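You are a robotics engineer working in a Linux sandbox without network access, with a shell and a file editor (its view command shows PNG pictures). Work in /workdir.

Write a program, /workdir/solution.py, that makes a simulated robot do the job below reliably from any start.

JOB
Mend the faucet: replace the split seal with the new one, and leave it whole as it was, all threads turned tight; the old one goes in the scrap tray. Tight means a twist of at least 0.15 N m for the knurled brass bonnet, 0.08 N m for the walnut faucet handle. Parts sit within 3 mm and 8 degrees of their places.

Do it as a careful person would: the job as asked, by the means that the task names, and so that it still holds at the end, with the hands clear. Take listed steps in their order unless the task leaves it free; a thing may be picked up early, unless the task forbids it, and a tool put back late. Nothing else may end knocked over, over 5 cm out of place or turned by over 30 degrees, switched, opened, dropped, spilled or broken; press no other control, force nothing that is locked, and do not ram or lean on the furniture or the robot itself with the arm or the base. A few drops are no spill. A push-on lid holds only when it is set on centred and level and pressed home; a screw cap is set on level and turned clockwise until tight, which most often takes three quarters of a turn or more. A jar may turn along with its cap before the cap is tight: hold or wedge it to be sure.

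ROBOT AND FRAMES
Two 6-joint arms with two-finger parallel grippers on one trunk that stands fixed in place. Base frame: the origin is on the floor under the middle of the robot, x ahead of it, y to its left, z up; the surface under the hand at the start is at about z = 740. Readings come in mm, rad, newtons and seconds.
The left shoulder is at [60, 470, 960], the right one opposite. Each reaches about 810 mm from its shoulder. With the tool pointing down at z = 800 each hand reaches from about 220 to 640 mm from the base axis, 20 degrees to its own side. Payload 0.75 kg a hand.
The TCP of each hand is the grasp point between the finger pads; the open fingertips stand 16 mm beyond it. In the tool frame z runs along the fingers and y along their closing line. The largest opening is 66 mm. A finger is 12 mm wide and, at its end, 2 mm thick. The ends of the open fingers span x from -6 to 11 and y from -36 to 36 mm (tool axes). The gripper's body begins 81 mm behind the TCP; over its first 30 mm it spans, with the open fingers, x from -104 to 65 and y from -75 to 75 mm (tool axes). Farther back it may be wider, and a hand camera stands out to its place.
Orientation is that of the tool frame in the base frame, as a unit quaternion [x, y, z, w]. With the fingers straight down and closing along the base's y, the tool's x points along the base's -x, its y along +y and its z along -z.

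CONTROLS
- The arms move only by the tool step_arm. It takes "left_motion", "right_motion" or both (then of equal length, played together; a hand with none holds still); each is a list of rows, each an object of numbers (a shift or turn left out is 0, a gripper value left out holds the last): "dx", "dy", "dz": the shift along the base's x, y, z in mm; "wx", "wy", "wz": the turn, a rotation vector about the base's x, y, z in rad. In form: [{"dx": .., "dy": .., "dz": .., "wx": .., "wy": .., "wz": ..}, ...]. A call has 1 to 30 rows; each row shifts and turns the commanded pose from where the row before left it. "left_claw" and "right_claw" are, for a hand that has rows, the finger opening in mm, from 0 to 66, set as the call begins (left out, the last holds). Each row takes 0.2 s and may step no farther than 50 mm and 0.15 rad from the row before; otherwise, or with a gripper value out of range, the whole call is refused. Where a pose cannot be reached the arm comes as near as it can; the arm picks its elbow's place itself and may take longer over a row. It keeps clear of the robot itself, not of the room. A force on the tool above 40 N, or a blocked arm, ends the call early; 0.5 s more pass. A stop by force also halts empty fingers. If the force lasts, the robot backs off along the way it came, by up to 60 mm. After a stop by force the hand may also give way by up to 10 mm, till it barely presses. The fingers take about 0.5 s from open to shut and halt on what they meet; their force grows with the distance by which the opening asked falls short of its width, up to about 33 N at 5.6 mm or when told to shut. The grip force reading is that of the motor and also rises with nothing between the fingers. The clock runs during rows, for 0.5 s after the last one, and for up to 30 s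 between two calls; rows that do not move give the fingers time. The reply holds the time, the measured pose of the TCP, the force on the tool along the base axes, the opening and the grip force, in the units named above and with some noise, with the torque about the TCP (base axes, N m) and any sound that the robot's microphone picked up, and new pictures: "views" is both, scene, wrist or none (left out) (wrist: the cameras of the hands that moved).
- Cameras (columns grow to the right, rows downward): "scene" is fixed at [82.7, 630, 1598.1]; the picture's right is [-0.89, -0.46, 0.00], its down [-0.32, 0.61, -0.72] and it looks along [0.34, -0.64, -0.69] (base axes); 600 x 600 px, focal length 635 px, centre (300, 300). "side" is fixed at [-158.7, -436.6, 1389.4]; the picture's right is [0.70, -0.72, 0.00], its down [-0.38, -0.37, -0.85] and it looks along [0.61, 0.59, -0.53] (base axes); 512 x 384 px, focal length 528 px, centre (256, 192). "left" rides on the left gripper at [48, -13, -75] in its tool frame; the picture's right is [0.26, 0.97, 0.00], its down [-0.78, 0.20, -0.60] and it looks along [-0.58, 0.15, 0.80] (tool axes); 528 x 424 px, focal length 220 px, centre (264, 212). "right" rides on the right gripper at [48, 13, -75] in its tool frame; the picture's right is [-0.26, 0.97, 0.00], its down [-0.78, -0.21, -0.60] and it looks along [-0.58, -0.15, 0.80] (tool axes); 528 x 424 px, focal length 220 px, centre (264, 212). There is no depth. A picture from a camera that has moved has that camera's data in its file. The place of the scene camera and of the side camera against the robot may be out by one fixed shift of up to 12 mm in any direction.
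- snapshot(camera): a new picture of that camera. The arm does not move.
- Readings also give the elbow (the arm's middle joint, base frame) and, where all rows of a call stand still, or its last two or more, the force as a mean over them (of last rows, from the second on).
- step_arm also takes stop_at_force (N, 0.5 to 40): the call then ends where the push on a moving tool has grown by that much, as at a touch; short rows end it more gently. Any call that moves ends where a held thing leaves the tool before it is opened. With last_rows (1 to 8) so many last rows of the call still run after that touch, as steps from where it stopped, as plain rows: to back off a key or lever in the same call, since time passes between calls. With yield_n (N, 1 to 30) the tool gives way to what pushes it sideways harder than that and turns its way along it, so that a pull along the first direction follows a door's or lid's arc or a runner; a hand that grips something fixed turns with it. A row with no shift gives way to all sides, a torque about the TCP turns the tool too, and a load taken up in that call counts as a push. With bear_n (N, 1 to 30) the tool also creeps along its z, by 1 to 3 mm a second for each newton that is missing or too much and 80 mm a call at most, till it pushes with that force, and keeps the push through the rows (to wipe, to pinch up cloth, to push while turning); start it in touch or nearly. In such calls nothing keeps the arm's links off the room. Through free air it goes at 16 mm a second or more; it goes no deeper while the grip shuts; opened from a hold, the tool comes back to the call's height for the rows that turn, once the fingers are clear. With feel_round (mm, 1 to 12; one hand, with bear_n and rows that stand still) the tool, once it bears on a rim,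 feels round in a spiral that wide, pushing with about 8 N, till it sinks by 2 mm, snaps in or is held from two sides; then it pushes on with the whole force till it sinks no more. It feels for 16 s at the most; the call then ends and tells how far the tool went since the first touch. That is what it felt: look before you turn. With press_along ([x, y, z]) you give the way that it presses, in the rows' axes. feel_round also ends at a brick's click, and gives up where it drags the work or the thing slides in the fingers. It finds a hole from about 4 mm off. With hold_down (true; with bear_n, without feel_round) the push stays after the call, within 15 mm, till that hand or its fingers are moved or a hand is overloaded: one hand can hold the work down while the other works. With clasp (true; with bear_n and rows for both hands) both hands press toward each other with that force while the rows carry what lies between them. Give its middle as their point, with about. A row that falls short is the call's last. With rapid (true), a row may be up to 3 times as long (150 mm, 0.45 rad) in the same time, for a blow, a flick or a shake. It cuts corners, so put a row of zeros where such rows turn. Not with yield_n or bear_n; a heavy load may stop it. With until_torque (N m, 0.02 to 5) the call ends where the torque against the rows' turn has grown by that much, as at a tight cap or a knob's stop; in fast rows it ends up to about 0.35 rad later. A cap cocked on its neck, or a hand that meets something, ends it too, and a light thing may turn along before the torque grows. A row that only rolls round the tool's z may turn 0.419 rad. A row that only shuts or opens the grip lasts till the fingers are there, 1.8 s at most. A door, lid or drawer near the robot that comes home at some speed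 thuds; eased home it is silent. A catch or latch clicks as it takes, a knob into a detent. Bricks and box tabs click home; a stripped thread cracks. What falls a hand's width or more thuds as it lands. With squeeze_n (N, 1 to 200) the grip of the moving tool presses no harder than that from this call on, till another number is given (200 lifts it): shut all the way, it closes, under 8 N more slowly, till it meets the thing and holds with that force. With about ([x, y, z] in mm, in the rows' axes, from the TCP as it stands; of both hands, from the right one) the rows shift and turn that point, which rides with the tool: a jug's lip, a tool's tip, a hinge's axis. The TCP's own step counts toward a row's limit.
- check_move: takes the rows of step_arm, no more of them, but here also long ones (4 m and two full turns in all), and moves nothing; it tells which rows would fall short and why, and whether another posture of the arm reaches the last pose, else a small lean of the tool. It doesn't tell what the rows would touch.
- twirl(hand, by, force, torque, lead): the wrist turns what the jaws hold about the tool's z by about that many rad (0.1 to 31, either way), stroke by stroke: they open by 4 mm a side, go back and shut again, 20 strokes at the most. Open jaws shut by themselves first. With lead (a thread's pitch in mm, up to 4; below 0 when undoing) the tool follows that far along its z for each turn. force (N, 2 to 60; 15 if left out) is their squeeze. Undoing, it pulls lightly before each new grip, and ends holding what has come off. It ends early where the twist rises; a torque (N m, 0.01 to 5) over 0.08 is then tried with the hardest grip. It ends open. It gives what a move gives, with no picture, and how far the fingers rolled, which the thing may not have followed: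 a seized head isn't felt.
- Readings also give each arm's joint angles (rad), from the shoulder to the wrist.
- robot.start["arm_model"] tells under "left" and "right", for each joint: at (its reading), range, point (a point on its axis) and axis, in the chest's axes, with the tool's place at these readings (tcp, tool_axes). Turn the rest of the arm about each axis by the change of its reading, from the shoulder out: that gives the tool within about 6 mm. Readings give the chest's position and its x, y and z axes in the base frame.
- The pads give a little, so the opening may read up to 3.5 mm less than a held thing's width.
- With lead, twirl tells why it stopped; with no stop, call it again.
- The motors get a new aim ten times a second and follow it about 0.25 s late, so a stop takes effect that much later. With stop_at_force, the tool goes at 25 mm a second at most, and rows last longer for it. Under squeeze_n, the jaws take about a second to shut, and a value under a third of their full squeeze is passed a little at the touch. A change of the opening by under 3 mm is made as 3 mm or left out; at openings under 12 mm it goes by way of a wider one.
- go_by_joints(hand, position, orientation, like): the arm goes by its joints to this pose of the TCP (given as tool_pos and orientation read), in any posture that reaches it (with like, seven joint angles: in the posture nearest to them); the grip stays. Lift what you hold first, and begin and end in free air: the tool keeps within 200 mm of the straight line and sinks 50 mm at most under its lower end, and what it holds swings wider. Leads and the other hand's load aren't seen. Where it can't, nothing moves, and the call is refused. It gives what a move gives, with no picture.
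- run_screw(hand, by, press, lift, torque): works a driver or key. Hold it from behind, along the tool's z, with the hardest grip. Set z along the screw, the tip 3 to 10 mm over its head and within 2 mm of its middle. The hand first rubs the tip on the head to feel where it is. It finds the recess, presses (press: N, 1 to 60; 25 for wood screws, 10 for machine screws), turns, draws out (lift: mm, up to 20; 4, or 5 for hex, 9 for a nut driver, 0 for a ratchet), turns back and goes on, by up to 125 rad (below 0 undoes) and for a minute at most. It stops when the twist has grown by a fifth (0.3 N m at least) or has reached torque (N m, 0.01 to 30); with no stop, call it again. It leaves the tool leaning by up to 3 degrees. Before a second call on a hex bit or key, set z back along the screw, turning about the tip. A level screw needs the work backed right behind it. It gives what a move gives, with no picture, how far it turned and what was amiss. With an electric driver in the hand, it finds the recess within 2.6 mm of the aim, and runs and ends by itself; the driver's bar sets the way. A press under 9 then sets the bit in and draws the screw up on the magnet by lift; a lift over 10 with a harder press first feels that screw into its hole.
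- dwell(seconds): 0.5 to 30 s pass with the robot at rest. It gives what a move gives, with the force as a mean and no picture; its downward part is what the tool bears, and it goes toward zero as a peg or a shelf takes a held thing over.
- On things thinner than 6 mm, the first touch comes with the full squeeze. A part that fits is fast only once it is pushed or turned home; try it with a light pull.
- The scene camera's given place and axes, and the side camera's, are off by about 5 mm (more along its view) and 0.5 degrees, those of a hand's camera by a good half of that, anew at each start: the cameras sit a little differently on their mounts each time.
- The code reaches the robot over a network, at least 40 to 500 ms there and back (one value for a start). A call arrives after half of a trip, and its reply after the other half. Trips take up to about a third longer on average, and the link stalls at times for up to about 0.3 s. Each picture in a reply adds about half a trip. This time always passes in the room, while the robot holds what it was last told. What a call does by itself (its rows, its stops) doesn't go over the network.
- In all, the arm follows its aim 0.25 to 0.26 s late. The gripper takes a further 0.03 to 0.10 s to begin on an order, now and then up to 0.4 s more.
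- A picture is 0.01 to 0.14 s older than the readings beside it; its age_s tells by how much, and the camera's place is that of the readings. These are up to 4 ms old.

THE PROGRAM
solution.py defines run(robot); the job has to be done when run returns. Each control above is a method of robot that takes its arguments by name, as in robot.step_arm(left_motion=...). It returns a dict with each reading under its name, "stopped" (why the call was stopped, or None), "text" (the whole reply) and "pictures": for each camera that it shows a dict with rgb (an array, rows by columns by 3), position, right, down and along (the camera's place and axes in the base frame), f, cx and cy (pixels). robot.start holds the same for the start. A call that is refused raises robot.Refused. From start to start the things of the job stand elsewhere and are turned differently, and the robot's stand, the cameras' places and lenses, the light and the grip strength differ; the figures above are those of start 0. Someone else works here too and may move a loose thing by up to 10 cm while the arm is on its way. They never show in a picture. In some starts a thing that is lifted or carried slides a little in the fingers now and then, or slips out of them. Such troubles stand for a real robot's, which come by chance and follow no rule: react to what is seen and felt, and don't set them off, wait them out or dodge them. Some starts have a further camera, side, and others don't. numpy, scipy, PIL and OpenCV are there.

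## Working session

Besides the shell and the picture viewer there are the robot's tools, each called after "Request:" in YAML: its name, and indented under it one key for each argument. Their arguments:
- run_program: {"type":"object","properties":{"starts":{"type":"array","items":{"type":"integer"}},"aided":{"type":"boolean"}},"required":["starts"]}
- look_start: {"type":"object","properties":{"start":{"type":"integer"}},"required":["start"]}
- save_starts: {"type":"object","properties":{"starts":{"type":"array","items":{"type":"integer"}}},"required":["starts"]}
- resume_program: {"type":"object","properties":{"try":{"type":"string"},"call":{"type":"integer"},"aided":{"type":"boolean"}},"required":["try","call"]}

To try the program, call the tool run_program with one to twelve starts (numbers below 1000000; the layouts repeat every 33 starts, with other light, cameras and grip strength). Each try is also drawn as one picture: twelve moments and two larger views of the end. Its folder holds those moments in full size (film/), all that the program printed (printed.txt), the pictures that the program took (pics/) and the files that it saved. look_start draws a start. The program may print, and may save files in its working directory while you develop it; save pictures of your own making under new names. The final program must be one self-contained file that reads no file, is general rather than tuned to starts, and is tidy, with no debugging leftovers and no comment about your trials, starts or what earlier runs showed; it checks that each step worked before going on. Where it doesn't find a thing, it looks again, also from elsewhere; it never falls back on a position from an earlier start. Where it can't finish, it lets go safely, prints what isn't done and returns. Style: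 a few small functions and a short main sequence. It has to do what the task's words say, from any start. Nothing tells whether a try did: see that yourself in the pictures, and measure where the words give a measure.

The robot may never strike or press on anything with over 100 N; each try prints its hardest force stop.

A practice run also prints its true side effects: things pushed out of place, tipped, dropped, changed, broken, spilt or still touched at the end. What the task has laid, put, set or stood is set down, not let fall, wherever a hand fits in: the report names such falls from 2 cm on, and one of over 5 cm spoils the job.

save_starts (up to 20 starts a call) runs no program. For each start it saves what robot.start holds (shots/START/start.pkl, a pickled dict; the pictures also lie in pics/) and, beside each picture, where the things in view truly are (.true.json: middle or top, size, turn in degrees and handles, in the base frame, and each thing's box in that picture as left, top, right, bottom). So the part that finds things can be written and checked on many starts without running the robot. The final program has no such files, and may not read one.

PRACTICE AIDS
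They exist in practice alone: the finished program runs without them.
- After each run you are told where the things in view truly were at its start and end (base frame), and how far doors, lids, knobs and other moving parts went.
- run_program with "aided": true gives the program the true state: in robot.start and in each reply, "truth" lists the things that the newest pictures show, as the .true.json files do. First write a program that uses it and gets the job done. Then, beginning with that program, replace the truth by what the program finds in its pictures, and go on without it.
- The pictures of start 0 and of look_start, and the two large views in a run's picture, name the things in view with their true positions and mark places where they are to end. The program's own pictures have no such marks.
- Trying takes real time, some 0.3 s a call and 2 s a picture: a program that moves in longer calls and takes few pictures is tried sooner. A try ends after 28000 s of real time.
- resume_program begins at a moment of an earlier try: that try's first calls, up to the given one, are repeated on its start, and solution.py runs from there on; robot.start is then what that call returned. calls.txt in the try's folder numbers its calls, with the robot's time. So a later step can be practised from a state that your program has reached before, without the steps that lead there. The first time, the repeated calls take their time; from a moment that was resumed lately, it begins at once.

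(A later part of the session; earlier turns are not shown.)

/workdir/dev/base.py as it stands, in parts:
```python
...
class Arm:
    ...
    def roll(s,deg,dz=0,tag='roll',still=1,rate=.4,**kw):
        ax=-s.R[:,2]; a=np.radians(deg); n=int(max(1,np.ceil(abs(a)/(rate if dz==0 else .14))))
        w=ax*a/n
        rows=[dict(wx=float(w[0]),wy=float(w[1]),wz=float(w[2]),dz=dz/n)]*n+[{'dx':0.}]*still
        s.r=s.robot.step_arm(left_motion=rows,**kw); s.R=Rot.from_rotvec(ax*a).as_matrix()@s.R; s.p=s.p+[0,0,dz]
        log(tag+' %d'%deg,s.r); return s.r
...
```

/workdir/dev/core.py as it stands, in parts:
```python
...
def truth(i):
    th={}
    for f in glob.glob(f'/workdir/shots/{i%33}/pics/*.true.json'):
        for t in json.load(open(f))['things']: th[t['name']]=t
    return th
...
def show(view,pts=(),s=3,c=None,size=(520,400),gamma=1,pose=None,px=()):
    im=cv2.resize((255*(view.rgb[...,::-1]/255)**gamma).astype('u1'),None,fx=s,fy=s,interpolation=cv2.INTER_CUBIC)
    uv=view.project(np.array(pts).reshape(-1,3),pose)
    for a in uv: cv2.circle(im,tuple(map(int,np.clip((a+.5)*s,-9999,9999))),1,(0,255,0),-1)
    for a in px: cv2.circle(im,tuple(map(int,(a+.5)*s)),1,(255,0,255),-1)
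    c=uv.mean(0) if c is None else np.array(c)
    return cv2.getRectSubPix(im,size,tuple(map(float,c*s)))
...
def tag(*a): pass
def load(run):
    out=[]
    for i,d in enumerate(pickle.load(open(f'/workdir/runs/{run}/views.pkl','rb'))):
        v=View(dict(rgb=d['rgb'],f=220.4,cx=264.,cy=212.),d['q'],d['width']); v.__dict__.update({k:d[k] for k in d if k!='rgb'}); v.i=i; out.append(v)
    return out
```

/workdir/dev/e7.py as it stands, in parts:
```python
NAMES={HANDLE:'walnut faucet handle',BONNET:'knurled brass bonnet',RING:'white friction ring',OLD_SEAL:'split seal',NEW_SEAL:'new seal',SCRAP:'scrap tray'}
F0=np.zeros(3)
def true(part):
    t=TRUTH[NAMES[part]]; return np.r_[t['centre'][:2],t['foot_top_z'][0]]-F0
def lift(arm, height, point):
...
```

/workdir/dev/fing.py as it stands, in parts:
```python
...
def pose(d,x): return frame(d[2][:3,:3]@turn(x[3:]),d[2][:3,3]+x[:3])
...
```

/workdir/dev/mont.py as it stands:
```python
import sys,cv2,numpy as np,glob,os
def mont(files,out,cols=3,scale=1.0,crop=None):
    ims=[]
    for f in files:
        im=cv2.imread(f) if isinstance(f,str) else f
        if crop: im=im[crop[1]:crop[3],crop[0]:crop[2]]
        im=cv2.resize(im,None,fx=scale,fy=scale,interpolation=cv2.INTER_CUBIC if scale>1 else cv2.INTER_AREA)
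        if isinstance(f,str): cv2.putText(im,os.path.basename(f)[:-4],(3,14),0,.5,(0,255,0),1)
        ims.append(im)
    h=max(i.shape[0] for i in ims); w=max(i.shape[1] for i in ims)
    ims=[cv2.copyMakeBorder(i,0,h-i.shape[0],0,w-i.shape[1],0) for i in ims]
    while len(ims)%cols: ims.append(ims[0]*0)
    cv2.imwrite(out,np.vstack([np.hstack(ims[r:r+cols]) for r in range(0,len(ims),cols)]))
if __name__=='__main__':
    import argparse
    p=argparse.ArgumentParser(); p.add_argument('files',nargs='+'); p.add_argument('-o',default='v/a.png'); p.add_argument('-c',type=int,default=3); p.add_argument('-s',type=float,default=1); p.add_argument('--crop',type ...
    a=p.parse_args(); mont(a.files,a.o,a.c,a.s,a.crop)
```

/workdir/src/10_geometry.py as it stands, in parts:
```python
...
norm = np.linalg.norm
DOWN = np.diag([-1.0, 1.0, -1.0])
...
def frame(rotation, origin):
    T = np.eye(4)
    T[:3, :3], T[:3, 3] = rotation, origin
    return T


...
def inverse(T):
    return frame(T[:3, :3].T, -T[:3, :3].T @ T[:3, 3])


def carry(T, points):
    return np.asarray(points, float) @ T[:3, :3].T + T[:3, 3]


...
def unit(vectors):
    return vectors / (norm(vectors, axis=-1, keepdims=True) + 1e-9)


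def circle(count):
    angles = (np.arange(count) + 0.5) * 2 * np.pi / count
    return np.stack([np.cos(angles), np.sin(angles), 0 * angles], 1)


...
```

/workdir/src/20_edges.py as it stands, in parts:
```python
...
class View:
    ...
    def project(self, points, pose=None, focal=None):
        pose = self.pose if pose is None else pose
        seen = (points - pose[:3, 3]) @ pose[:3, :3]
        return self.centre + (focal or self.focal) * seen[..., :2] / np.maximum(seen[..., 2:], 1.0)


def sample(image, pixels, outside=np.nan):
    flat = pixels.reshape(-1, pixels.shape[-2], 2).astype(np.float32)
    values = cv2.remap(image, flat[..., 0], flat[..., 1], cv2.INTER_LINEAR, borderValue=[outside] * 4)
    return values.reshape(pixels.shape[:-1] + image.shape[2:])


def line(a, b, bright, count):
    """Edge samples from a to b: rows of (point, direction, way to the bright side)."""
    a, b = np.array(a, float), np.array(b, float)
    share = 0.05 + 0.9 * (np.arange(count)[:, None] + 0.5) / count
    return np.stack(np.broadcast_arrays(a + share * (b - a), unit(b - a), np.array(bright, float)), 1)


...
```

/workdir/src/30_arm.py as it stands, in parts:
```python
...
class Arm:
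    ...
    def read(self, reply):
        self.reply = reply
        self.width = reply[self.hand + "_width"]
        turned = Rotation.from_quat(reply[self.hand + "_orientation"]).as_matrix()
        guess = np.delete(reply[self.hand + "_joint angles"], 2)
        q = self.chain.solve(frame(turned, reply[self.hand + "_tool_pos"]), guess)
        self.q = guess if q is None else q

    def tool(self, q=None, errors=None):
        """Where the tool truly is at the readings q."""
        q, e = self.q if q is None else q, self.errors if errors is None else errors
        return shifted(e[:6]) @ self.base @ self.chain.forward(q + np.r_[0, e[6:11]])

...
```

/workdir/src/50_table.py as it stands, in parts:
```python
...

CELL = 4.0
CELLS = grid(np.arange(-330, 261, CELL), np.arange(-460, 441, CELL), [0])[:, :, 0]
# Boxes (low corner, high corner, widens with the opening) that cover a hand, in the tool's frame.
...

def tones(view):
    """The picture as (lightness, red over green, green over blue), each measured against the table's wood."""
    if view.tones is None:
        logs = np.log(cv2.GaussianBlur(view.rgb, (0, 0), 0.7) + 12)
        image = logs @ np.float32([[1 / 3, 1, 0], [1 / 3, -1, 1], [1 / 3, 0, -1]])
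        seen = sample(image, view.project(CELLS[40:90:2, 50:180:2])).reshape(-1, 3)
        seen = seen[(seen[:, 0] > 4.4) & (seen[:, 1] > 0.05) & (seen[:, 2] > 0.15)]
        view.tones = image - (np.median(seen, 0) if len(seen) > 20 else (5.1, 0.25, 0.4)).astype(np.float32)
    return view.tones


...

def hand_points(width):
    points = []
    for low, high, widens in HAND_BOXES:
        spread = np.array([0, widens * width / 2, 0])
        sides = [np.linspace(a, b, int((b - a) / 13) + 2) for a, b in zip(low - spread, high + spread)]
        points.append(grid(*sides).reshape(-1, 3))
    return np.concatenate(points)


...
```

```bash
cd /workdir; python3 - <<'E'
import pickle,numpy as np
np.set_printoptions(precision=1,suppress=True,linewidth=200)
for x in pickle.load(open('runs/016_start24/out.pkl','rb')): print(*x)
E
```

```text
up -10 [ -8.3  -6.6  -8.1 -12.1 -15.6 -11.2] [ 9.  -1.7  5.6] 5.4 [-0.28, -0.23, -0.04]
up -9 [ -8.3  -3.6  -7.1 -10.1 -11.6 -11.2] [ 8.4 -0.9  3.7] 6.5 [0.04, -0.06, -0.06]
up -8 [ -8.3  -3.6  -3.1 -10.1 -11.6  -9.2] [7.8 0.1 2.7] 7.5 [0.26, 0.05, -0.04]
up -7 [ -8.3  -1.6   1.9 -10.1  -8.6  -8.2] [6.4 1.9 0. ] 8.6 [-0.36, -0.19, -0.05]
up -6 [ -6.3  -1.6   1.9 -10.1  -8.6  -6.2] [ 5.5  1.4 -0.1] 9.6 [-0.05, -0.07, -0.09]
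up -5 [-6.3  0.4  1.9 -3.1 -8.6 -6.2] [ 4.4  0.7 -0.3] 10.7 [0.16, -0.03, 0.02]
up -4 [-6.3  0.4  1.9 -3.1 -8.6 -6.2] [ 4.4  0.7 -0.3] 11.7 [0.24, -0.02, -0.04]
up -3 [-6.3  2.4  5.9 -3.1 -2.6 -4.2] [ 3.2  2.6 -2.9] 12.8 [-0.29, -0.23, -0.03]
up -2 [-5.3  3.4  5.9 -3.1 -2.6 -2.2] [ 2.2  1.9 -2.9] 13.8 [-0.13, -0.1, -0.09]
up -1 [-3.3  3.4  5.9 -3.1 -2.6 -1.2] [ 1.8  2.1 -3.4] 14.9 [0.3, 0.09, -0.02]
up 0 [ 0.7  3.4  6.9 -3.1 -2.6  2.8] [ 0.1  1.8 -4.2] 15.9 [0.12, 0.04, 0.01]
up 1 [ 0.7  3.4  8.9 -3.1 -4.6  2.8] [-0.4  1.8 -4.5] 17.0 [0.34, 0.19, -0.03]
up 2 [ 0.7  7.4  8.9  4.9 -1.6  2.8] [-2.3  1.6 -6. ] 18.1 [-0.27, -0.27, 0.01]
up 3 [ 0.7  7.4  8.9  4.9 -1.6  2.8] [-2.3  1.7 -6.1] 19.1 [-0.17, -0.19, -0.05]
up 4 [ 0.7  7.4 12.9  4.9 -1.6  2.8] [-2.8  2.5 -7. ] 20.2 [0.27, 0.05, 0.0]
up 5 [ 1.7 14.4 12.9  4.9  5.4  3.8] [ -4.1   4.2 -10.5] 21.2 [-0.32, -0.24, -0.02]
up 6 [ 3.7 14.4 12.9  4.9  5.4  5.8] [ -5.5   3.6 -10.4] 22.3 [0.03, -0.01, -0.02]
up 7 [ 5.7 14.4 12.9  4.9  5.4  5.8] [ -5.7   3.5 -10.4] 23.3 [0.25, 0.12, 0.0]
up 8 [ 5.7 14.4 15.9  4.9  5.4  7.8] [ -6.4   3.7 -11.4] 24.4 [-0.16, -0.05, -0.04]
up 9 [ 7.7 14.4 15.9  4.9  5.4  9.8] [ -7.1   3.2 -11.5] 25.4 [-0.07, -0.04, 0.0]
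up 10 [ 7.7 14.4 15.9  9.9  5.4  9.8] [ -8.3   2.9 -11.4] 26.5 [0.08, -0.02, 0.02]
down 10 [ 7.7 14.4 15.9  9.9  5.4  9.8] [ -8.3   2.9 -11.5] 27.6 [0.11, -0.06, 0.01]
down 9 [ 7.7 14.4 15.9  9.9  5.4  9.8] [ -8.3   2.9 -11.5] 28.6 [0.15, 0.0, -0.06]
down 8 [ 7.7 14.4 15.9  9.9  5.4  7.8] [ -8.3   2.9 -11.5] 29.7 [-0.26, -0.21, 0.0]
down 7 [ 7.7 14.4 15.9  9.9  7.4  5.8] [ -8.4   3.3 -11.8] 30.7 [0.26, 0.26, 0.02]
down 6 [ 7.7 14.4 15.9  9.9  7.4  5.8] [ -8.4   3.3 -11.8] 31.8 [-0.3, -0.07, 0.04]
down 5 [ 7.7 14.4 15.9  9.9  7.4  5.8] [ -8.1   3.5 -11.8] 32.8 [-0.41, -0.1, 0.03]
down 4 [ 7.7 14.4 15.9  8.9  5.4  3.8] [ -7.5   3.4 -12.1] 33.9 [0.01, 0.08, 0.04]
down 3 [ 5.7 14.4 15.9  8.9  5.4  3.8] [ -7.    3.7 -12.1] 34.9 [-0.01, 0.05, 0.05]
down 2 [ 3.7 14.4 13.9  6.9  5.4  2.8] [ -6.1   3.7 -11.6] 36.0 [-0.18, 0.0, 0.02]
down 1 [ 3.7 14.4 13.9  4.9  0.4  2.8] [ -5.2   3.1 -11.6] 37.0 [0.24, 0.23, 0.04]
down 0 [ 1.7 14.4 13.9  4.9  0.4  0.8] [ -4.5   3.5 -11.8] 38.1 [-0.13, 0.06, 0.05]
down -1 [ 1.7 14.4 13.9  2.9  0.4  0.8] [ -4.    3.8 -11.8] 39.1 [0.27, 0.28, 0.02]
down -2 [ 0.7 14.4 13.9  2.9  0.4  0.8] [ -3.6   3.9 -11.9] 40.2 [0.07, 0.15, 0.04]
down -3 [-1.3 14.4  6.9  1.9  0.4 -1.2] [-1.7  2.6 -9.9] 41.2 [-0.15, 0.0, 0.07]
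down -4 [-1.3 14.4  6.9 -0.1 -1.6 -1.2] [-0.9  2.9 -9.8] 42.3 [0.2, 0.2, 0.06]
down -5 [-3.3 14.4  5.9 -0.1 -1.6 -2.2] [-0.1  2.7 -9.1] 43.4 [-0.18, -0.03, 0.06]
down -6 [-3.3 14.4  5.9 -0.1 -1.6 -2.2] [ 0.6  2.9 -9.2] 44.4 [-0.08, 0.08, 0.01]
down -7 [-5.3 14.4  5.9 -3.1 -6.6 -4.2] [ 1.8  2.2 -8.9] 45.5 [0.32, 0.28, 0.08]
down -8 [-5.3 14.4  5.9 -3.1 -8.6 -4.2] [ 2.6  2.2 -9. ] 46.5 [0.14, 0.18, 0.04]
down -9 [-6.3 14.4  3.9 -3.1 -8.6 -4.2] [ 3.4  1.9 -8.4] 47.6 [-0.28, -0.07, 0.02]
down -10 [ -8.3  14.4   1.9  -5.1 -13.6  -6.2] [ 4.8  1.3 -8.2] 48.6 [0.27, 0.29, 0.05]
rep 0 [ 1.7  2.4  3.9 -5.1 -6.6  2.8] [ 0.  -0.6 -2.3] 50.8 [-0.28, -0.23, -0.05]
rep 0 [ 1.7  5.4 -1.1 -2.1 -2.6 -1.2] [ 0.2 -1.3 -2.4] 53.0 [-0.25, -0.27, -0.06]
rep 0 [ 1.7  5.4 -0.1 -3.1 -4.6 -1.2] [-0.1 -1.  -3. ] 55.2 [-0.28, -0.29, -0.08]
rep 0 [ 1.7  3.4  1.9 -3.1 -4.6  2.8] [ 0.1 -0.7 -2.4] 57.4 [-0.31, -0.25, -0.04]
rep 0 [ 0.7  2.4  5.9 -2.1 -9.6 -6.2] [ 0.2 -0.2 -2.4] 59.6 [-0.17, -0.21, -0.07]
rep 0 [ 0.7  2.4  5.9 -0.1 -9.6 -2.2] [ 0.  -0.6 -2.3] 61.8 [-0.15, -0.19, -0.04]
from- 0 [ 0.7  3.4  1.9 -2.1 -6.6 -4.2] [ 0.4 -0.6 -2.9] 64.0 [-0.27, -0.28, -0.06]
from- 1 [ 0.7  3.4  5.9  1.9 -8.6 -2.2] [-0.4 -0.3 -3.2] 66.2 [-0.23, -0.23, -0.04]
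from- 2 [ 3.7  5.4  5.9 -0.1 -8.6 -1.2] [-1.9 -0.6 -4.5] 68.4 [-0.27, -0.28, -0.06]
from- 3 [ 5.7  7.4  5.9 -0.1 -2.6  3.8] [-3.1 -0.1 -4.9] 70.6 [-0.3, -0.25, -0.04]
from- 4 [5.7 9.4 3.9 1.9 0.4 3.8] [-3.4 -0.2 -5.8] 72.8 [-0.29, -0.21, -0.03]
from- 5 [ 7.7  9.4  8.9  2.9 -2.6  0.8] [-4.5 -0.1 -6.4] 75.0 [-0.28, -0.25, -0.04]
from- 6 [ 8.7 10.4  6.9  1.9  0.4  7.8] [-5.   0.2 -7.4] 77.2 [-0.32, -0.23, -0.06]
from- 7 [ 8.7 10.4  8.9  2.9  0.4  7.8] [-5.9  0.3 -7.9] 79.4 [-0.27, -0.27, -0.03]
from+ 0 [ 0.7 33.4 19.9  1.9  2.4  2.8] [ -4.8   7.4 -22. ] 81.6 [0.27, 0.25, 0.05]
from+ 1 [-1.3 35.4 20.9  6.9  4.4  3.8] [ -5.1   8.3 -23.2] 83.8 [0.33, 0.25, 0.06]
from+ 2 [ 1.7 40.4 13.9  4.9 11.4  2.8] [ -5.9   7.4 -24.4] 86.0 [0.23, 0.18, 0.05]
from+ 3 [ 1.7 38.4 20.9  6.9  5.4  7.8] [ -7.1   7.9 -25. ] 88.1 [0.27, 0.26, 0.04]
from+ 4 [ 1.7 40.4 19.9  6.9 11.4  5.8] [ -7.6   8.4 -25.3] 90.3 [0.28, 0.27, 0.0]
from+ 5 [ 3.7 42.4 20.9  8.9 12.4  7.8] [ -8.8   8.5 -26.7] 92.5 [0.24, 0.23, 0.04]
from+ 6 [ 3.7 42.4 22.9  9.9 11.4  2.8] [ -9.3   8.6 -27.6] 94.7 [0.23, 0.28, 0.02]
from+ 7 [ 7.7 42.4 24.9  8.9  9.4  9.8] [-10.4   8.7 -27.6] 96.9 [0.31, 0.24, 0.02]
```

```bash
cd /workdir
cat > dev/m3.py <<'E'
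from core import *
V=load('013_start3')
F0=np.array([370,60,740.])
ims=[]
def circ(c,prof): return np.concatenate([c+circle(24)*r+[0,0,z] for r,z in prof])
for i,n in [(19,'walnut faucet handle'),(13,'walnut faucet handle'),(68,'walnut faucet handle'),(70,'walnut faucet handle'),(36,'walnut faucet handle'),(38,'walnut faucet handle'),(61,'knurled brass bonnet'),(63,'knurled brass bonnet'),(38,'knurled brass bonnet'),(74,'walnut faucet handle'),(5,'walnut faucet handle'),(6,'walnut faucet handle')]:
    v=V[i]; t=v.truth[n]; c=np.r_[t['centre'][:2],t['foot_top_z'][0]]-F0
    prof=[(15.5,84),(9,0)] if 'wal' in n else [(16,0),(16,31)]
    im=show(v,circ(c,prof),s=4,size=(400,480),gamma=.6); cv2.putText(im,'%d %s'%(v.i,v.tag),(3,16),0,.5,(0,255,0),1); ims.append(im)
mont(ims,'v/a.png',4,1)
E
python3 dev/m3.py
```

```text
(no output)
```

View /workdir/v/a.png

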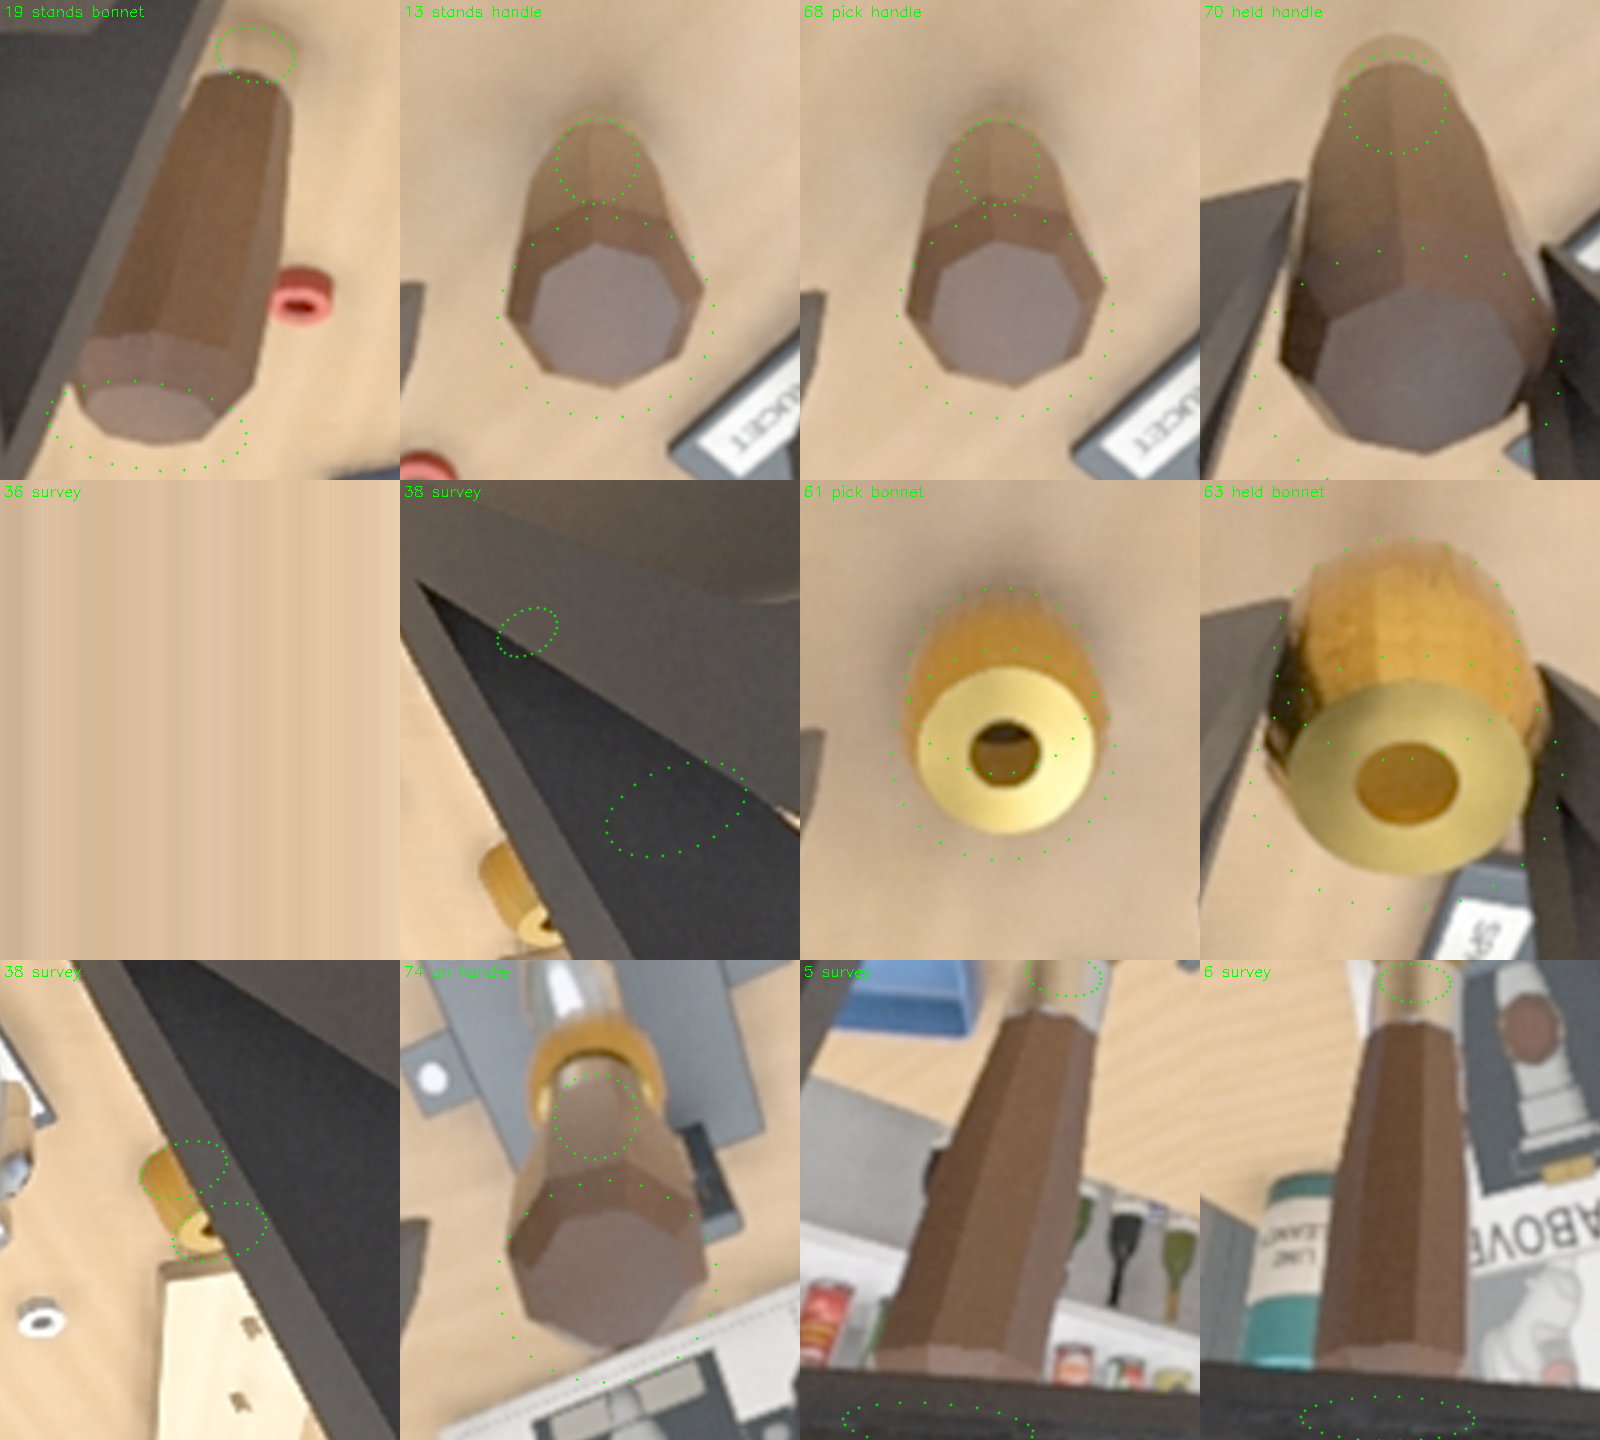

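```bash
cd /workdir && grep -n "Tz" runs/013_start3/notes.txt | awk '$1+0>620' | tail -42 | sed -E 's/dq \[[^]]*\]//' | cut -c1-130 | grep -v "w 4[89]" | sed -n '1,12p;30,42p'; cat > dev/m4.py <<'E'
from core import *
V=load('013_start3')
F0=np.array([370,60,740.])
for n,r,h in [('walnut faucet handle',6,84),('knurled brass bonnet',9.5,31),('white friction ring',8.2,8),('split seal',8.2,9),('new seal',8.2,9),('scrap tray',25,4)]:
    print(n)
    for v in V:
        if n not in v.truth or n.split()[-1] not in v.tag and v.tag!='survey' and 'tray' not in n: continue
        t=v.truth[n]; c=np.r_[t['centre'][:2],t['foot_top_z'][0]]-F0
        s=sample(tones(v),v.project(c+circle(24)*r+[0,0,h]))
        if np.isfinite(s).all() and (v.tag!='survey' or v.i<4) and('tray' not in n or v.i in(13,19,44,46)): print('  ',v.i,v.tag[:5],np.median(s,0),end='')
    print()
E
python3 dev/m4.py
```

```text
676:541 move l [  0.   0. 129.   0.   0.] miss [-0.4  0.4 -2.5]  F [4.7, -5.3, 12.4] Tz 0.01 w 29.70
680:543 move l [  0.    0.  129.   -1.6   0. ] miss [ 0.5  0.4 -2.1]  F [6.5, -7.8, 12.6] Tz -0.01 w 29.70
686:549 move l [  0.    0.  130.1  -1.6   0. ] miss [-0.  -0.5 -1.7]  F [2.4, -0.9, 6.9] Tz 0.04 w 29.70
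692:555 move l [  0.    0.  128.7  -1.6   0. ] miss [-0.1 -0.7 -2.1]  F [3.0, -3.9, 0.0] Tz 0.06 w 29.70
698:561 move l [  0.    0.  127.4  -1.6   0. ] miss [ 0.2  0.1 -2. ]  F [7.0, -9.9, 2.1] Tz 0.06 w 29.70
704:567 move l [  0.    0.  126.8  -1.6   0. ] miss [ 0.2 -0.1 -1.9]  F [0.6, -2.2, 0.2] Tz 0.05 w 29.70
708:571 move l [  0.    0.  126.2   1.3   0. ] miss [ 0.8 -0.3 -2.4]  F [-5.1, 5.4, 6.5] Tz 0.02 w 29.70
709:572 move l [  0.    0.  126.1   1.1   0. ] miss [ 1.  -0.4 -2.4]  F [-6.7, 7.8, 3.7] Tz 0.05 w 29.70
710:573 move l [  0.    0.  126.    0.8   0. ] miss [ 1.  -0.6 -2.4]  F [0.5, -1.7, 9.1] Tz -0.02 w 29.70
711:574 move l [  0.    0.  125.9   0.5   0. ] miss [ 0.9 -0.7 -2.5]  F [-5.3, 6.3, 4.3] Tz 0.03 w 29.70
712:575 move l [  0.    0.  125.9   0.3   0. ] miss [ 0.7 -0.8 -2.4]  F [1.0, -1.4, 7.8] Tz 0.00 w 29.70
713:576 move l [  0.    0.  125.8   0.    0. ] miss [ 0.5 -0.8 -2.2]  F [-3.8, 3.3, 4.4] Tz 0.01 w 29.70
walnut faucet handleTraceback (most recent call last):
  File "/workdir/dev/m4.py", line 9, in <module>
    s=sample(tones(v),v.project(c+circle(24)*r+[0,0,h]))
             ~~~~~^^^
  File "/workdir/src/50_table.py", line 19, in tones
    view.tones = image - (np.median(seen, 0) if len(seen) > 20 else (5.1, 0.25, 0.4)).astype(np.float32)
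                         ^^^^^^^^^^^^^^^^^^^^^^^^^^^^^^^^^^^^^^^^^^^^^^^^^^^^^^^^^^^^^^^^^^^
AttributeError: 'tuple' object has no attribute 'astype'
```

```bash
cd /workdir && python3 - <<'E'
import re
s=open('src/50_table.py').read()
old=s[s.index("        seen = sample(image, view.project(CELLS[40"):s.index("    return view.tones")]
new='''        seen = image[::4, ::4].reshape(-1, 3)
        seen = seen[(np.abs(seen - WOOD) < (0.7, 0.2, 0.22)).all(1)]
        view.tones = image - np.float32(np.median(seen, 0) if len(seen) > 200 else WOOD)
'''
s=s.replace(old,new).replace("CELL = 4.0\n","WOOD = (5.1, 0.25, 0.4)\nCELL = 4.0\n")
open('src/50_table.py','w').write(s)
E
python3 dev/m4.py; sed -n '/## screw bonnet/,/## on bonnet/p' runs/013_start3/notes.txt | grep -o "Tz [-0-9.]*" | tail -22 | tr '\n' ' '; sed -n '/## screw handle/,/## on handle/p' runs/013_start3/notes.txt | grep -o "Tz [-0-9.]*" | tail -12 | tr '\n' ' '
```

```text
walnut faucet handle
   1 surve [-0.47  0.06 -0.12]   2 surve [-0.5   0.05 -0.14]   8 unscr [-0.66 -0.04 -0.22]   9 unscr [-1.02  0.01 -0.17]   10 held  [-1.05 -0.02 -0.19]   11 set h [-0.85 -0.05 -0.22]   12 set h [-0.83 -0.03 -0.21]   13 stand [-0.57 -0.03 -0.21]   68 pick  [-0.56 -0.02 -0.21]   69 pick  [-0.75 -0.03 -0.2 ]   70 held  [-0.83 -0.04 -0.22]   71 put h [-1.05 -0.04 -0.21]   72 put h [-1.05 -0.03 -0.2 ]   73 put h [-1.04 -0.03 -0.21]   74 on ha [-0.78  0.02 -0.18]
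knurled brass bonnet
   1 surve [-0.5   0.03  0.12]   2 surve [-0.58  0.04  0.11]   14 unscr [-0.03 -0.05  0.36]   15 unscr [-0.69  0.    0.44]   16 held  [-0.42 -0.01  0.44]   17 set b [-0.25 -0.02  0.43]   18 set b [-0.17 -0.02  0.43]   19 stand [ 0.02 -0.03  0.42]   61 pick  [-0.02 -0.03  0.41]   62 pick  [-0.19 -0.02  0.43]   63 held  [-0.34 -0.01  0.44]   64 put b [-0.68  0.01  0.44]   65 put b [-0.64  0.01  0.44]   66 put b [-0.64  0.01  0.44]   67 on bo [-0.12 -0.02  0.39]
white friction ring
   20 take  [ 0.01 -0.21 -0.27]   21 take  [-0.25 -0.2  -0.26]   22 take  [-0.62 -0.19 -0.25]   23 held  [-0.28 -0.16 -0.22]   24 set f [-0.24 -0.19 -0.25]   25 set f [-0.28 -0.2  -0.26]   26 stand [ 0.28 -0.2  -0.26]   54 pick  [ 0.3  -0.21 -0.28]   55 pick  [ 0.1  -0.2  -0.27]   56 held  [-0.22 -0.19 -0.25]   57 put f [-0.25 -0.17 -0.22]   58 put f [-0.32 -0.2  -0.25]   59 put f [-0.36 -0.18 -0.24]   60 on fr [-0.05 -0.17 -0.24]
split seal
   27 take  [-0.87 -0.19 -0.29]   28 take  [-1.19 -0.15 -0.23]   29 take  [-1.53 -0.16 -0.23]   30 held  [-1.07 -0.05 -0.09]   31 set s [-1.22 -0.1  -0.17]   32 set s [-1.25 -0.14 -0.2 ]   33 stand [-0.77 -0.11 -0.18]   41 pick  [-0.89 -0.13 -0.2 ]   42 pick  [-0.98 -0.15 -0.21]   43 held  [-1.22 -0.06 -0.15]   44 set s [-1.2  -0.23 -0.37]   45 set s [-1.21 -0.28 -0.41]   46 stand [-0.92 -0.2  -0.32]   47 pick  [-0.29 -0.29 -0.44]   48 pick  [-0.32 -0.29 -0.45]   49 held  [-0.32 -0.32 -0.46]   50 put n [-1.06 -0.21 -0.31]   51 put n [-1.05 -0.21 -0.31]   52 put n [-0.94 -0.22 -0.32]   53 on ne [-1.05 -0.21 -0.31]
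new seal
   1 surve [-0.22  0.33 -0.05]   2 surve [-0.25  0.45 -0.11]   27 take  [-0.29  0.51 -0.11]   28 take  [-0.26  0.51 -0.11]   29 take  [-0.26  0.53 -0.12]   30 held  [-0.29  0.51 -0.12]   31 set s [-1.33 -0.06 -0.17]   32 set s [-1.29 -0.05 -0.13]   33 stand [-0.27  0.42 -0.1 ]   41 pick  [-1.13 -0.05 -0.13]   42 pick  [-1.61 -0.09 -0.16]   43 held  [-1.26 -0.15 -0.26]   47 pick  [-0.47  0.59 -0.11]   48 pick  [-0.65  0.58 -0.14]   49 held  [-0.85  0.05 -0.07]   50 put n [-0.89  0.03 -0.16]   51 put n [-0.95  0.01 -0.14]   52 put n [-1.22  0.6  -0.11]   53 on ne [-0.65  0.46 -0.24]
scrap tray
   13 stand [-0.33 -0.59 -0.64]   19 stand [-0.56 -0.54 -0.62]   44 set s [-0.46 -0.47 -0.6 ]   46 stand [-0.41 -0.45 -0.6 ]
Tz 0.01 Tz 0.05 Tz 0.04 Tz -0.01 Tz 0.04 Tz 0.03 Tz -0.01 Tz 0.04 Tz 0.07 Tz 0.06 Tz 0.08 Tz 0.05 Tz 0.02 Tz 0.08 Tz 0.05 Tz 0.05 Tz 0.05 Tz 0.08 Tz -0.01 Tz 0.29 Tz 0.36 Tz 0.00 Tz -0.02 Tz 0.01 Tz 0.01 Tz 0.00 Tz -0.03 Tz 0.02 Tz -0.02 Tz -0.01 Tz 0.01 Tz 0.08 Tz 0.37 Tz 0.00 
```

```bash
cd /workdir
cat > src/15_parts.py <<'E'

# ---------------------------------------------------------------- the parts

class Part:
    """A round part: its outline as (radius, height), its colour against the table, its height on the
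    faucet, the height at which it meets the stem, and where and how hard the fingers take it."""

    def __init__(self, name, profile, colour, seat, entry, level, force=200, torque=0.0, sides=24):
        self.name, self.sides = name, sides
        self.radius, self.height = np.max(profile, 0)
        self.profile = [(0, 0)] + profile + [(0, self.height)]
        self.colour, self.seat, self.entry = np.array(colour, np.float32), seat, entry
        self.level, self.force, self.torque = level, force, torque
        self.pinch = np.array((0.5, 0, 4) if torque else (3.5, 0, 13))
        self.opening = 2 * self.radius + 18

    def point(self, tilt):
        """The middle of the part's foot in the tool's frame, when it is taken with this tilt."""
        return self.pinch + (self.level + 4 * abs(np.sin(tilt))) * np.array([np.sin(tilt), 0, np.cos(tilt)])

    def fills(self, width):
        return 2 * self.radius - 8 < width < 2 * self.radius + 3


def washer(height):
    return [(6.1, 0), (10, 0), (10, height), (6.1, height)]


# Colours are (middle, spread) of lightness, red over green and green over blue, less those of the table.
WALNUT = (-0.8, 0.03, -0.12), (0.4, 0.11, 0.15)
BRASS = (-0.3, 0.08, 0.5), (0.7, 0.2, 0.25)
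WHITE = (0.0, -0.22, -0.3), (0.55, 0.11, 0.15)
BLACK = (-1.2, -0.15, -0.24), (0.5, 0.15, 0.2)
RED = (-0.6, 0.55, -0.12), (0.7, 0.25, 0.25)
BLUE = (-0.5, -0.6, -0.7), (0.6, 0.25, 0.3)

STEM_TOP = 143.0
HANDLE = Part("handle", [(10.5, 0), (11.5, 14), (15.5, 74), (11.5, 84)], WALNUT, 126, STEM_TOP, 70, torque=0.08, sides=8)
BONNET = Part("bonnet", [(11, 0), (16, 0), (16, 27), (13, 31), (5.7, 31)], BRASS, 90, 119, 19, torque=0.15)
RING = Part("friction ring", washer(8), WHITE, 109, STEM_TOP, 4.7, 20)
OLD_SEAL = Part("split seal", washer(9), BLACK, 100, STEM_TOP, 4.7, 8)
NEW_SEAL = Part("new seal", washer(9), RED, 100, STEM_TOP, 4.7, 8)

E
cat > src/25_seeing.py <<'E'

# ---------------------------------------------------------------- seeing the parts

WOOD = (5.1, 0.25, 0.4)


def tones(view):
    """The picture as (lightness, red over green, green over blue), each measured against the table's wood."""
    if view.tones is None:
        logs = np.log(cv2.GaussianBlur(view.rgb, (0, 0), 0.7) + 12)
        image = logs @ np.float32([[1 / 3, 1, 0], [1 / 3, -1, 1], [1 / 3, 0, -1]])
        seen = image[::4, ::4].reshape(-1, 3)
        seen = seen[(np.abs(seen - WOOD) < (0.7, 0.2, 0.22)).all(1)]
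        view.tones = image - np.float32(np.median(seen, 0) if len(seen) > 200 else WOOD)
    return view.tones


def is_wood(t):
    return (np.abs(t[..., 0]) < 0.45) & (np.abs(t[..., 1]) < 0.1) & (np.abs(t[..., 2]) < 0.12)


def likeness(view, colour):
    middle, spread = np.float32(colour)
    return np.exp(-0.5 * (((tones(view) - middle) / spread) ** 2).sum(-1) ** 2 / 2)


def outline(part, eye):
    """What shows of a part from the eye, in its own frame: points on edges, their directions, points on faces."""
    a = np.array([circle(part.sides) * radius + [0, 0, z] for radius, z in part.profile])
    b = np.roll(a, -1, 1)
    facing = ((eye - a[:-1]) * np.cross(b[1:] - a[:-1], a[1:] - b[:-1])).sum(-1) > 0
    creases, flanks = facing[1:] | facing[:-1], facing != np.roll(facing, 1, 1)
    ends = zip(np.r_[a[1:-1][creases], a[:-1][flanks]], np.r_[b[1:-1][creases], a[1:][flanks]])
    edges = np.concatenate([line(p, q, p, int(norm(q - p) / 3) + 1) for p, q in ends])
    faces = (a[1:] + a[:-1] + b[1:] + b[:-1]) / 4
    return edges[:, 0], edges[:, 1], faces[1:-1][facing[1:-1]]


def fit_part(view, part, guess, spread, rounds=8):
    """Shift and turn a part about its gripped middle till its edges and colour match the picture.

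    The spread says how far it may be from the guess, along and about the guess's axes.
    Gives a score from 0 to 1 and the part's frame.
    """
    image, like = tones(view) * np.float32([1, 1.5, 1.5]), likeness(view, part.colour)
    slopes = [cv2.Sobel(image, -1, *order, scale=1 / 8) for order in ((1, 0), (0, 1))]
    pivot, spread, random = np.array([0, 0, part.level]), np.array(spread, float), np.random.default_rng(0)
    best, T = np.zeros(6), guess
    for size in 1.2 * 0.6 ** np.arange(rounds):
        points, ways, faces = outline(part, carry(inverse(T), view.pose[:3, 3]))
        trials = np.r_[[best], best + size * random.standard_normal((int(300 + 1500 * size), 6))]
        turns = guess[:3, :3] @ Rotation.from_euler("XYZ", (trials * spread)[:, 3:]).as_matrix()
        feet = carry(guess, pivot + (trials * spread)[:, :3]) - turns @ pivot
        at, ahead, inside = [view.project(p @ turns.transpose(0, 2, 1) + feet[:, None]) for p in (points, points + ways, faces)]
        along = unit(ahead - at)
        step = norm(sample(slopes[0], at, 0) * along[..., 1:] - sample(slopes[1], at, 0) * along[..., :1], axis=-1)
        scores = (step / (step + 0.07)).mean(1) * np.sqrt(sample(like, inside, 0).mean(1))
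        i = (scores * (1 - 0.01 * (trials ** 2 * (spread > 0)).sum(1))).argmax()
        best, T = trials[i], frame(turns[i], feet[i])
    return scores[i], T

E
python3 - <<'E'
s=open('/workdir/src/50_table.py').read()
a=s.index("def tones(view)"); b=s.index("def hand_points")
s=s[:a]+s[b:]; s=s.replace("WOOD = (5.1, 0.25, 0.4)\n","")
open('/workdir/src/50_table.py','w').write(s)
E
cat >> dev/core.py <<'E'
def drawfit(v,part,T,txt='',s=3,size=(260,260)):
    p,_,f=outline(part,carry(inverse(T),v.pose[:3,3])); im=show(v,carry(T,p),s=s,size=size,gamma=.7)
    for k,l in enumerate(txt.split('\n')): cv2.putText(im,l,(3,13+14*k),0,.42,(255,0,0),1)
    return im
NAMES={HANDLE:'walnut faucet handle',BONNET:'knurled brass bonnet',RING:'white friction ring',OLD_SEAL:'split seal',NEW_SEAL:'new seal'}
E
cat > dev/m5.py <<'E'
from core import *
import time
V=load('013_start3')
F0=np.array([370,60,740.]); ims=[]
for v in V[8:]:
    if v.tag=='survey': continue
    part=[p for p in NAMES if v.tag.endswith(p.name)][0]
    t=v.truth[NAMES[part]]; c=np.r_[t['centre'][:2],t['foot_top_z'][0]]-F0
    t0=time.time()
    if part.fills(v.width):
        G=v.tool@frame(DOWN,part.point(0)); sp=[2,.4,2,.015,.15,.3*(part is HANDLE)]
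    else: G=frame(np.eye(3),c+[2,-2,0]); sp=[3,3,0.0 if c[2]<10 else 2,0,0,.3*(part is HANDLE)]
    s,T=fit_part(v,part,G,sp); D=inverse(G)@T
    txt='%d %s\n%.2f %s\ntilt %.1f'%(v.i,v.tag,s,np.round(T[:3,3]-c,1),np.degrees(np.arctan2(D[0,2],D[2,2])))+('\n'+str(np.round(D[:3,3],1)) if part.fills(v.width) else '')
    ims.append(drawfit(v,part,T,txt,s=1.7 if part.torque else 3,size=(190,230)))
print(time.time()-t0)
mont(ims,'v/a.png',10,1)
E
python3 dev/m5.py
```

```text
0.24876117706298828
```

View /workdir/v/a.png

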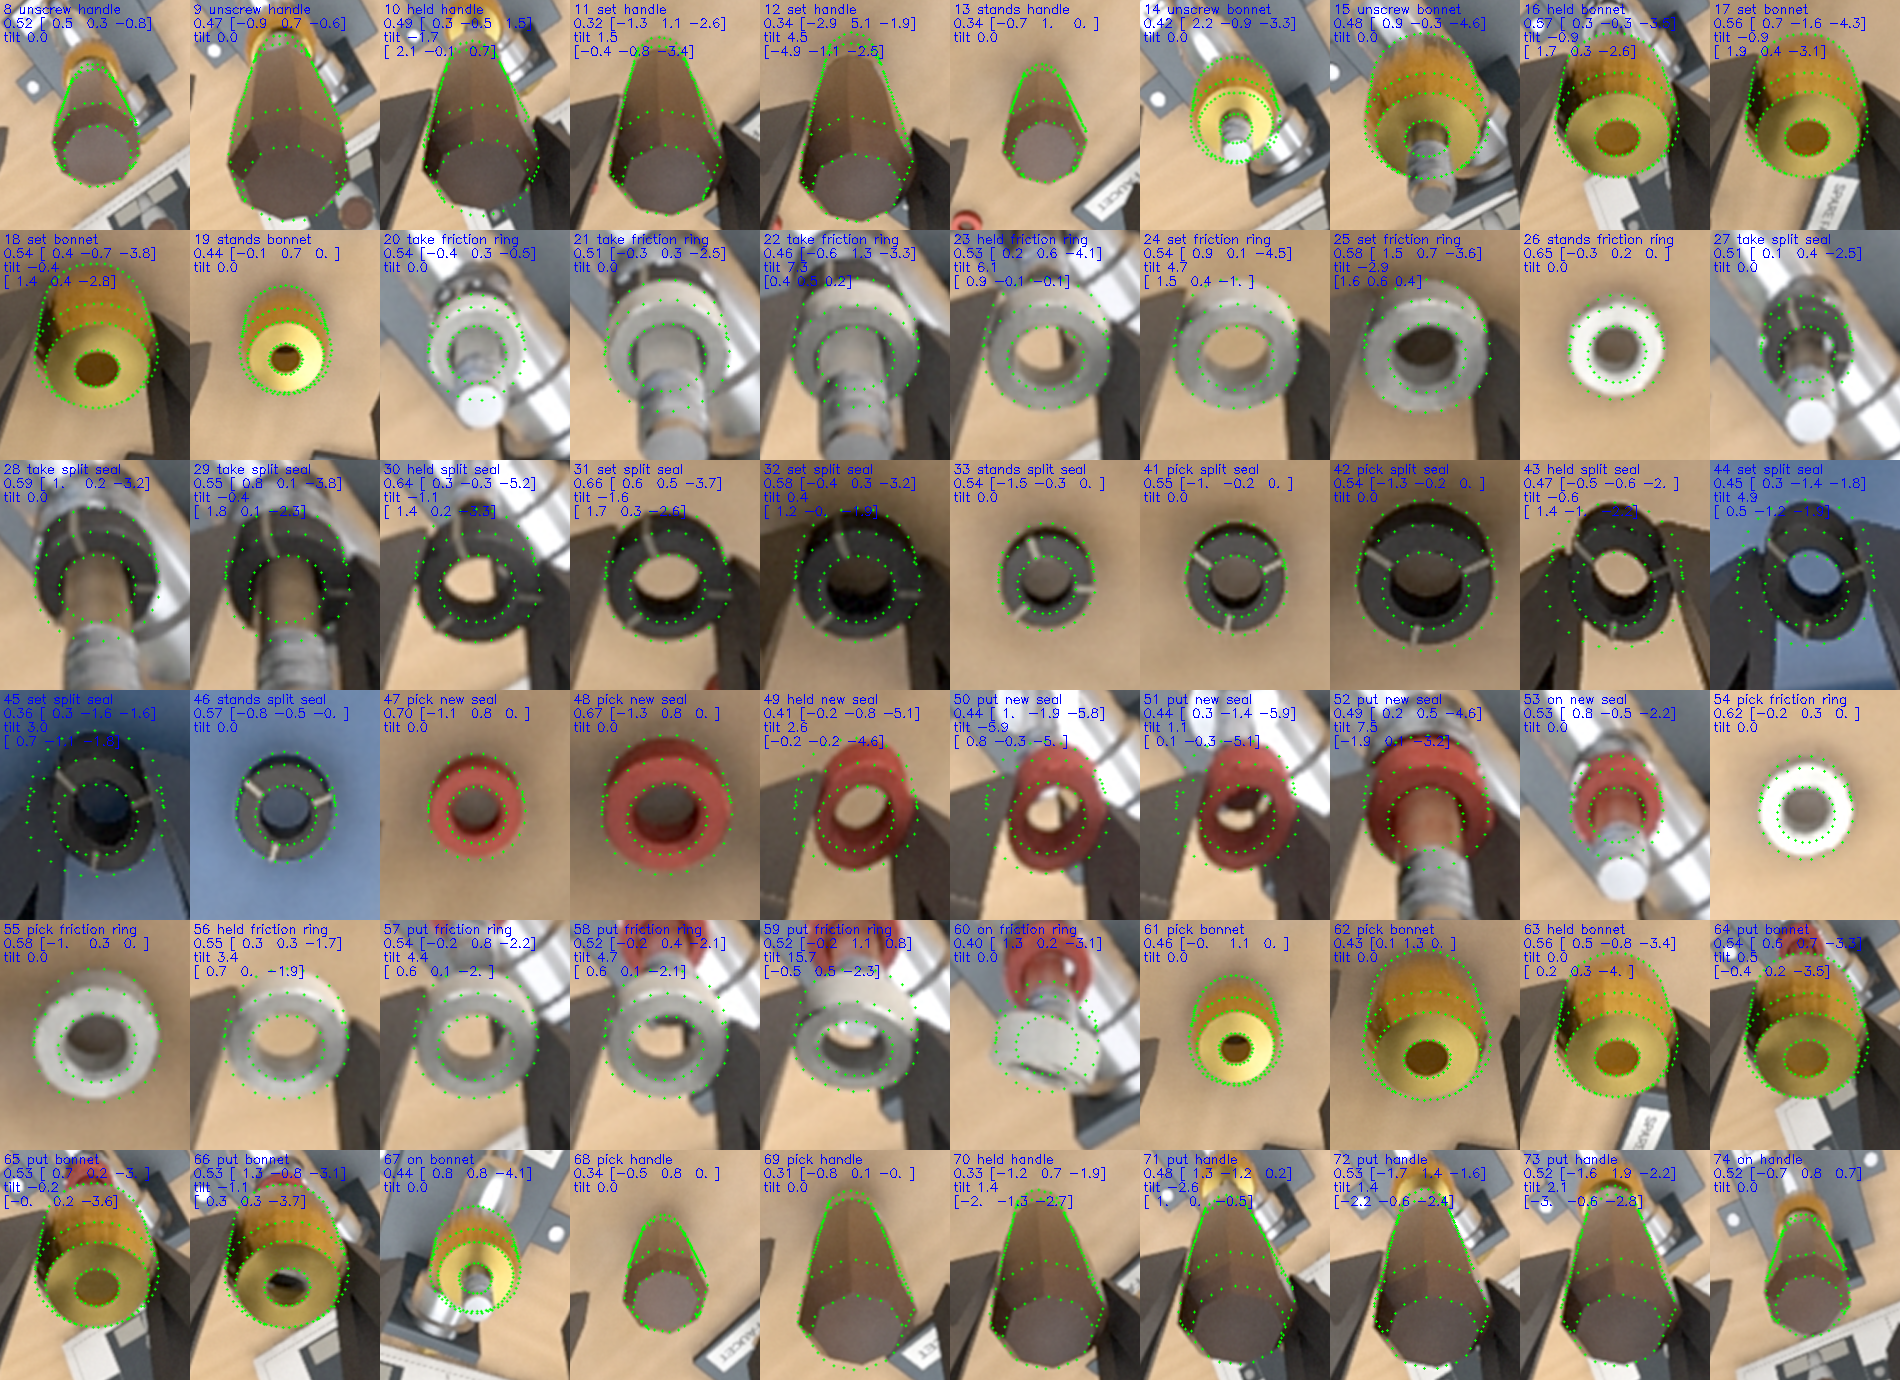

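```bash
cd /workdir && cat > dev/m6.py <<'E'
from core import *
from scipy.optimize import minimize
V=load('013_start3')
F0=np.array([370,60,740.]); ims=[]
def score(v,part,T):
    if not hasattr(v,'sl'):
        image=tones(v)*np.float32([1,1.5,1.5]); v.sl=[cv2.Sobel(image,-1,*o,scale=1/8) for o in((1,0),(0,1))]
    p,w,f=outline(part,carry(inverse(T),v.pose[:3,3])); at=v.project(carry(T,p)); al=unit(v.project(carry(T,p+w))-at)
    st=norm(sample(v.sl[0],at,0)*al[:,1:]-sample(v.sl[1],at,0)*al[:,:1],axis=-1); return (st/(st+.07)).mean()
def fitprof(part,idx,x0,make):
    x=np.array(x0,float)
    def setp(x): part.profile=[(0,0)]+make(x)+[(0,part.height)]
    for it in range(4):
        setp(x); Ts=[]
        for i in idx:
            v=V[i]; t=v.truth[NAMES[part]]; c=np.r_[t['centre'][:2],t['foot_top_z'][0]]-F0
            Ts.append(fit_part(v,part,frame(np.eye(3),c),[1,1,0,0,0,.3*(part is HANDLE)])[1])
        def f(x): setp(x); return -np.mean([score(V[i],part,T) for i,T in zip(idx,Ts)])
        r=minimize(f,x,method='Nelder-Mead',options=dict(initial_simplex=np.r_[[x],x+np.eye(len(x))*-.5],xatol=.02,fatol=1e-4)); x=r.x
    print(part.name,x,-r.fun); setp(x)
    for i,T in zip(idx,Ts):
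        v=V[i]; t=v.truth[NAMES[part]]; c=np.r_[t['centre'][:2],t['foot_top_z'][0]]-F0
        ims.append(drawfit(v,part,T,'%d %s'%(i,np.round(T[:3,3]-c,1)),s=2.5 if part.torque else 4,size=(230,280)))
W=lambda h:(lambda x:[(x[0],0),(x[1],0),(x[1],h),(x[0],h)])
fitprof(RING,[20,21,26,54,55],[5.5,9.7],W(8))
fitprof(OLD_SEAL,[27,28,33,41,42,46],[5.5,9.7],W(9))
fitprof(NEW_SEAL,[47,48,53],[5.5,9.7],W(9))
fitprof(BONNET,[14,15,19,61,62,67],[15.5,26,12.7,5.3],lambda x:[(11,0),(x[0],0),(x[0],x[1]),(x[2],31),(x[3],31)])
fitprof(HANDLE,[5,6,8,9,13,19,68,69,74],[10.5,11.5,14,15.3,73,11.3],lambda x:[(x[0],0),(x[1],x[2]),(x[3],x[4]),(x[5],84)])
mont(ims,'v/a.png',8,1)
E
python3 dev/m6.py
```

```text
friction ring [5.53 9.74] 0.6454295844624681
split seal [5.54 9.55] 0.6874362165555518
new seal [4.97 9.59] 0.7452396585588094
bonnet [15.2  15.04 12.64  5.19] 0.7009590873919368
handle [11.2  11.63 14.29 15.26 77.2  11.02] 0.6235613945645743
```

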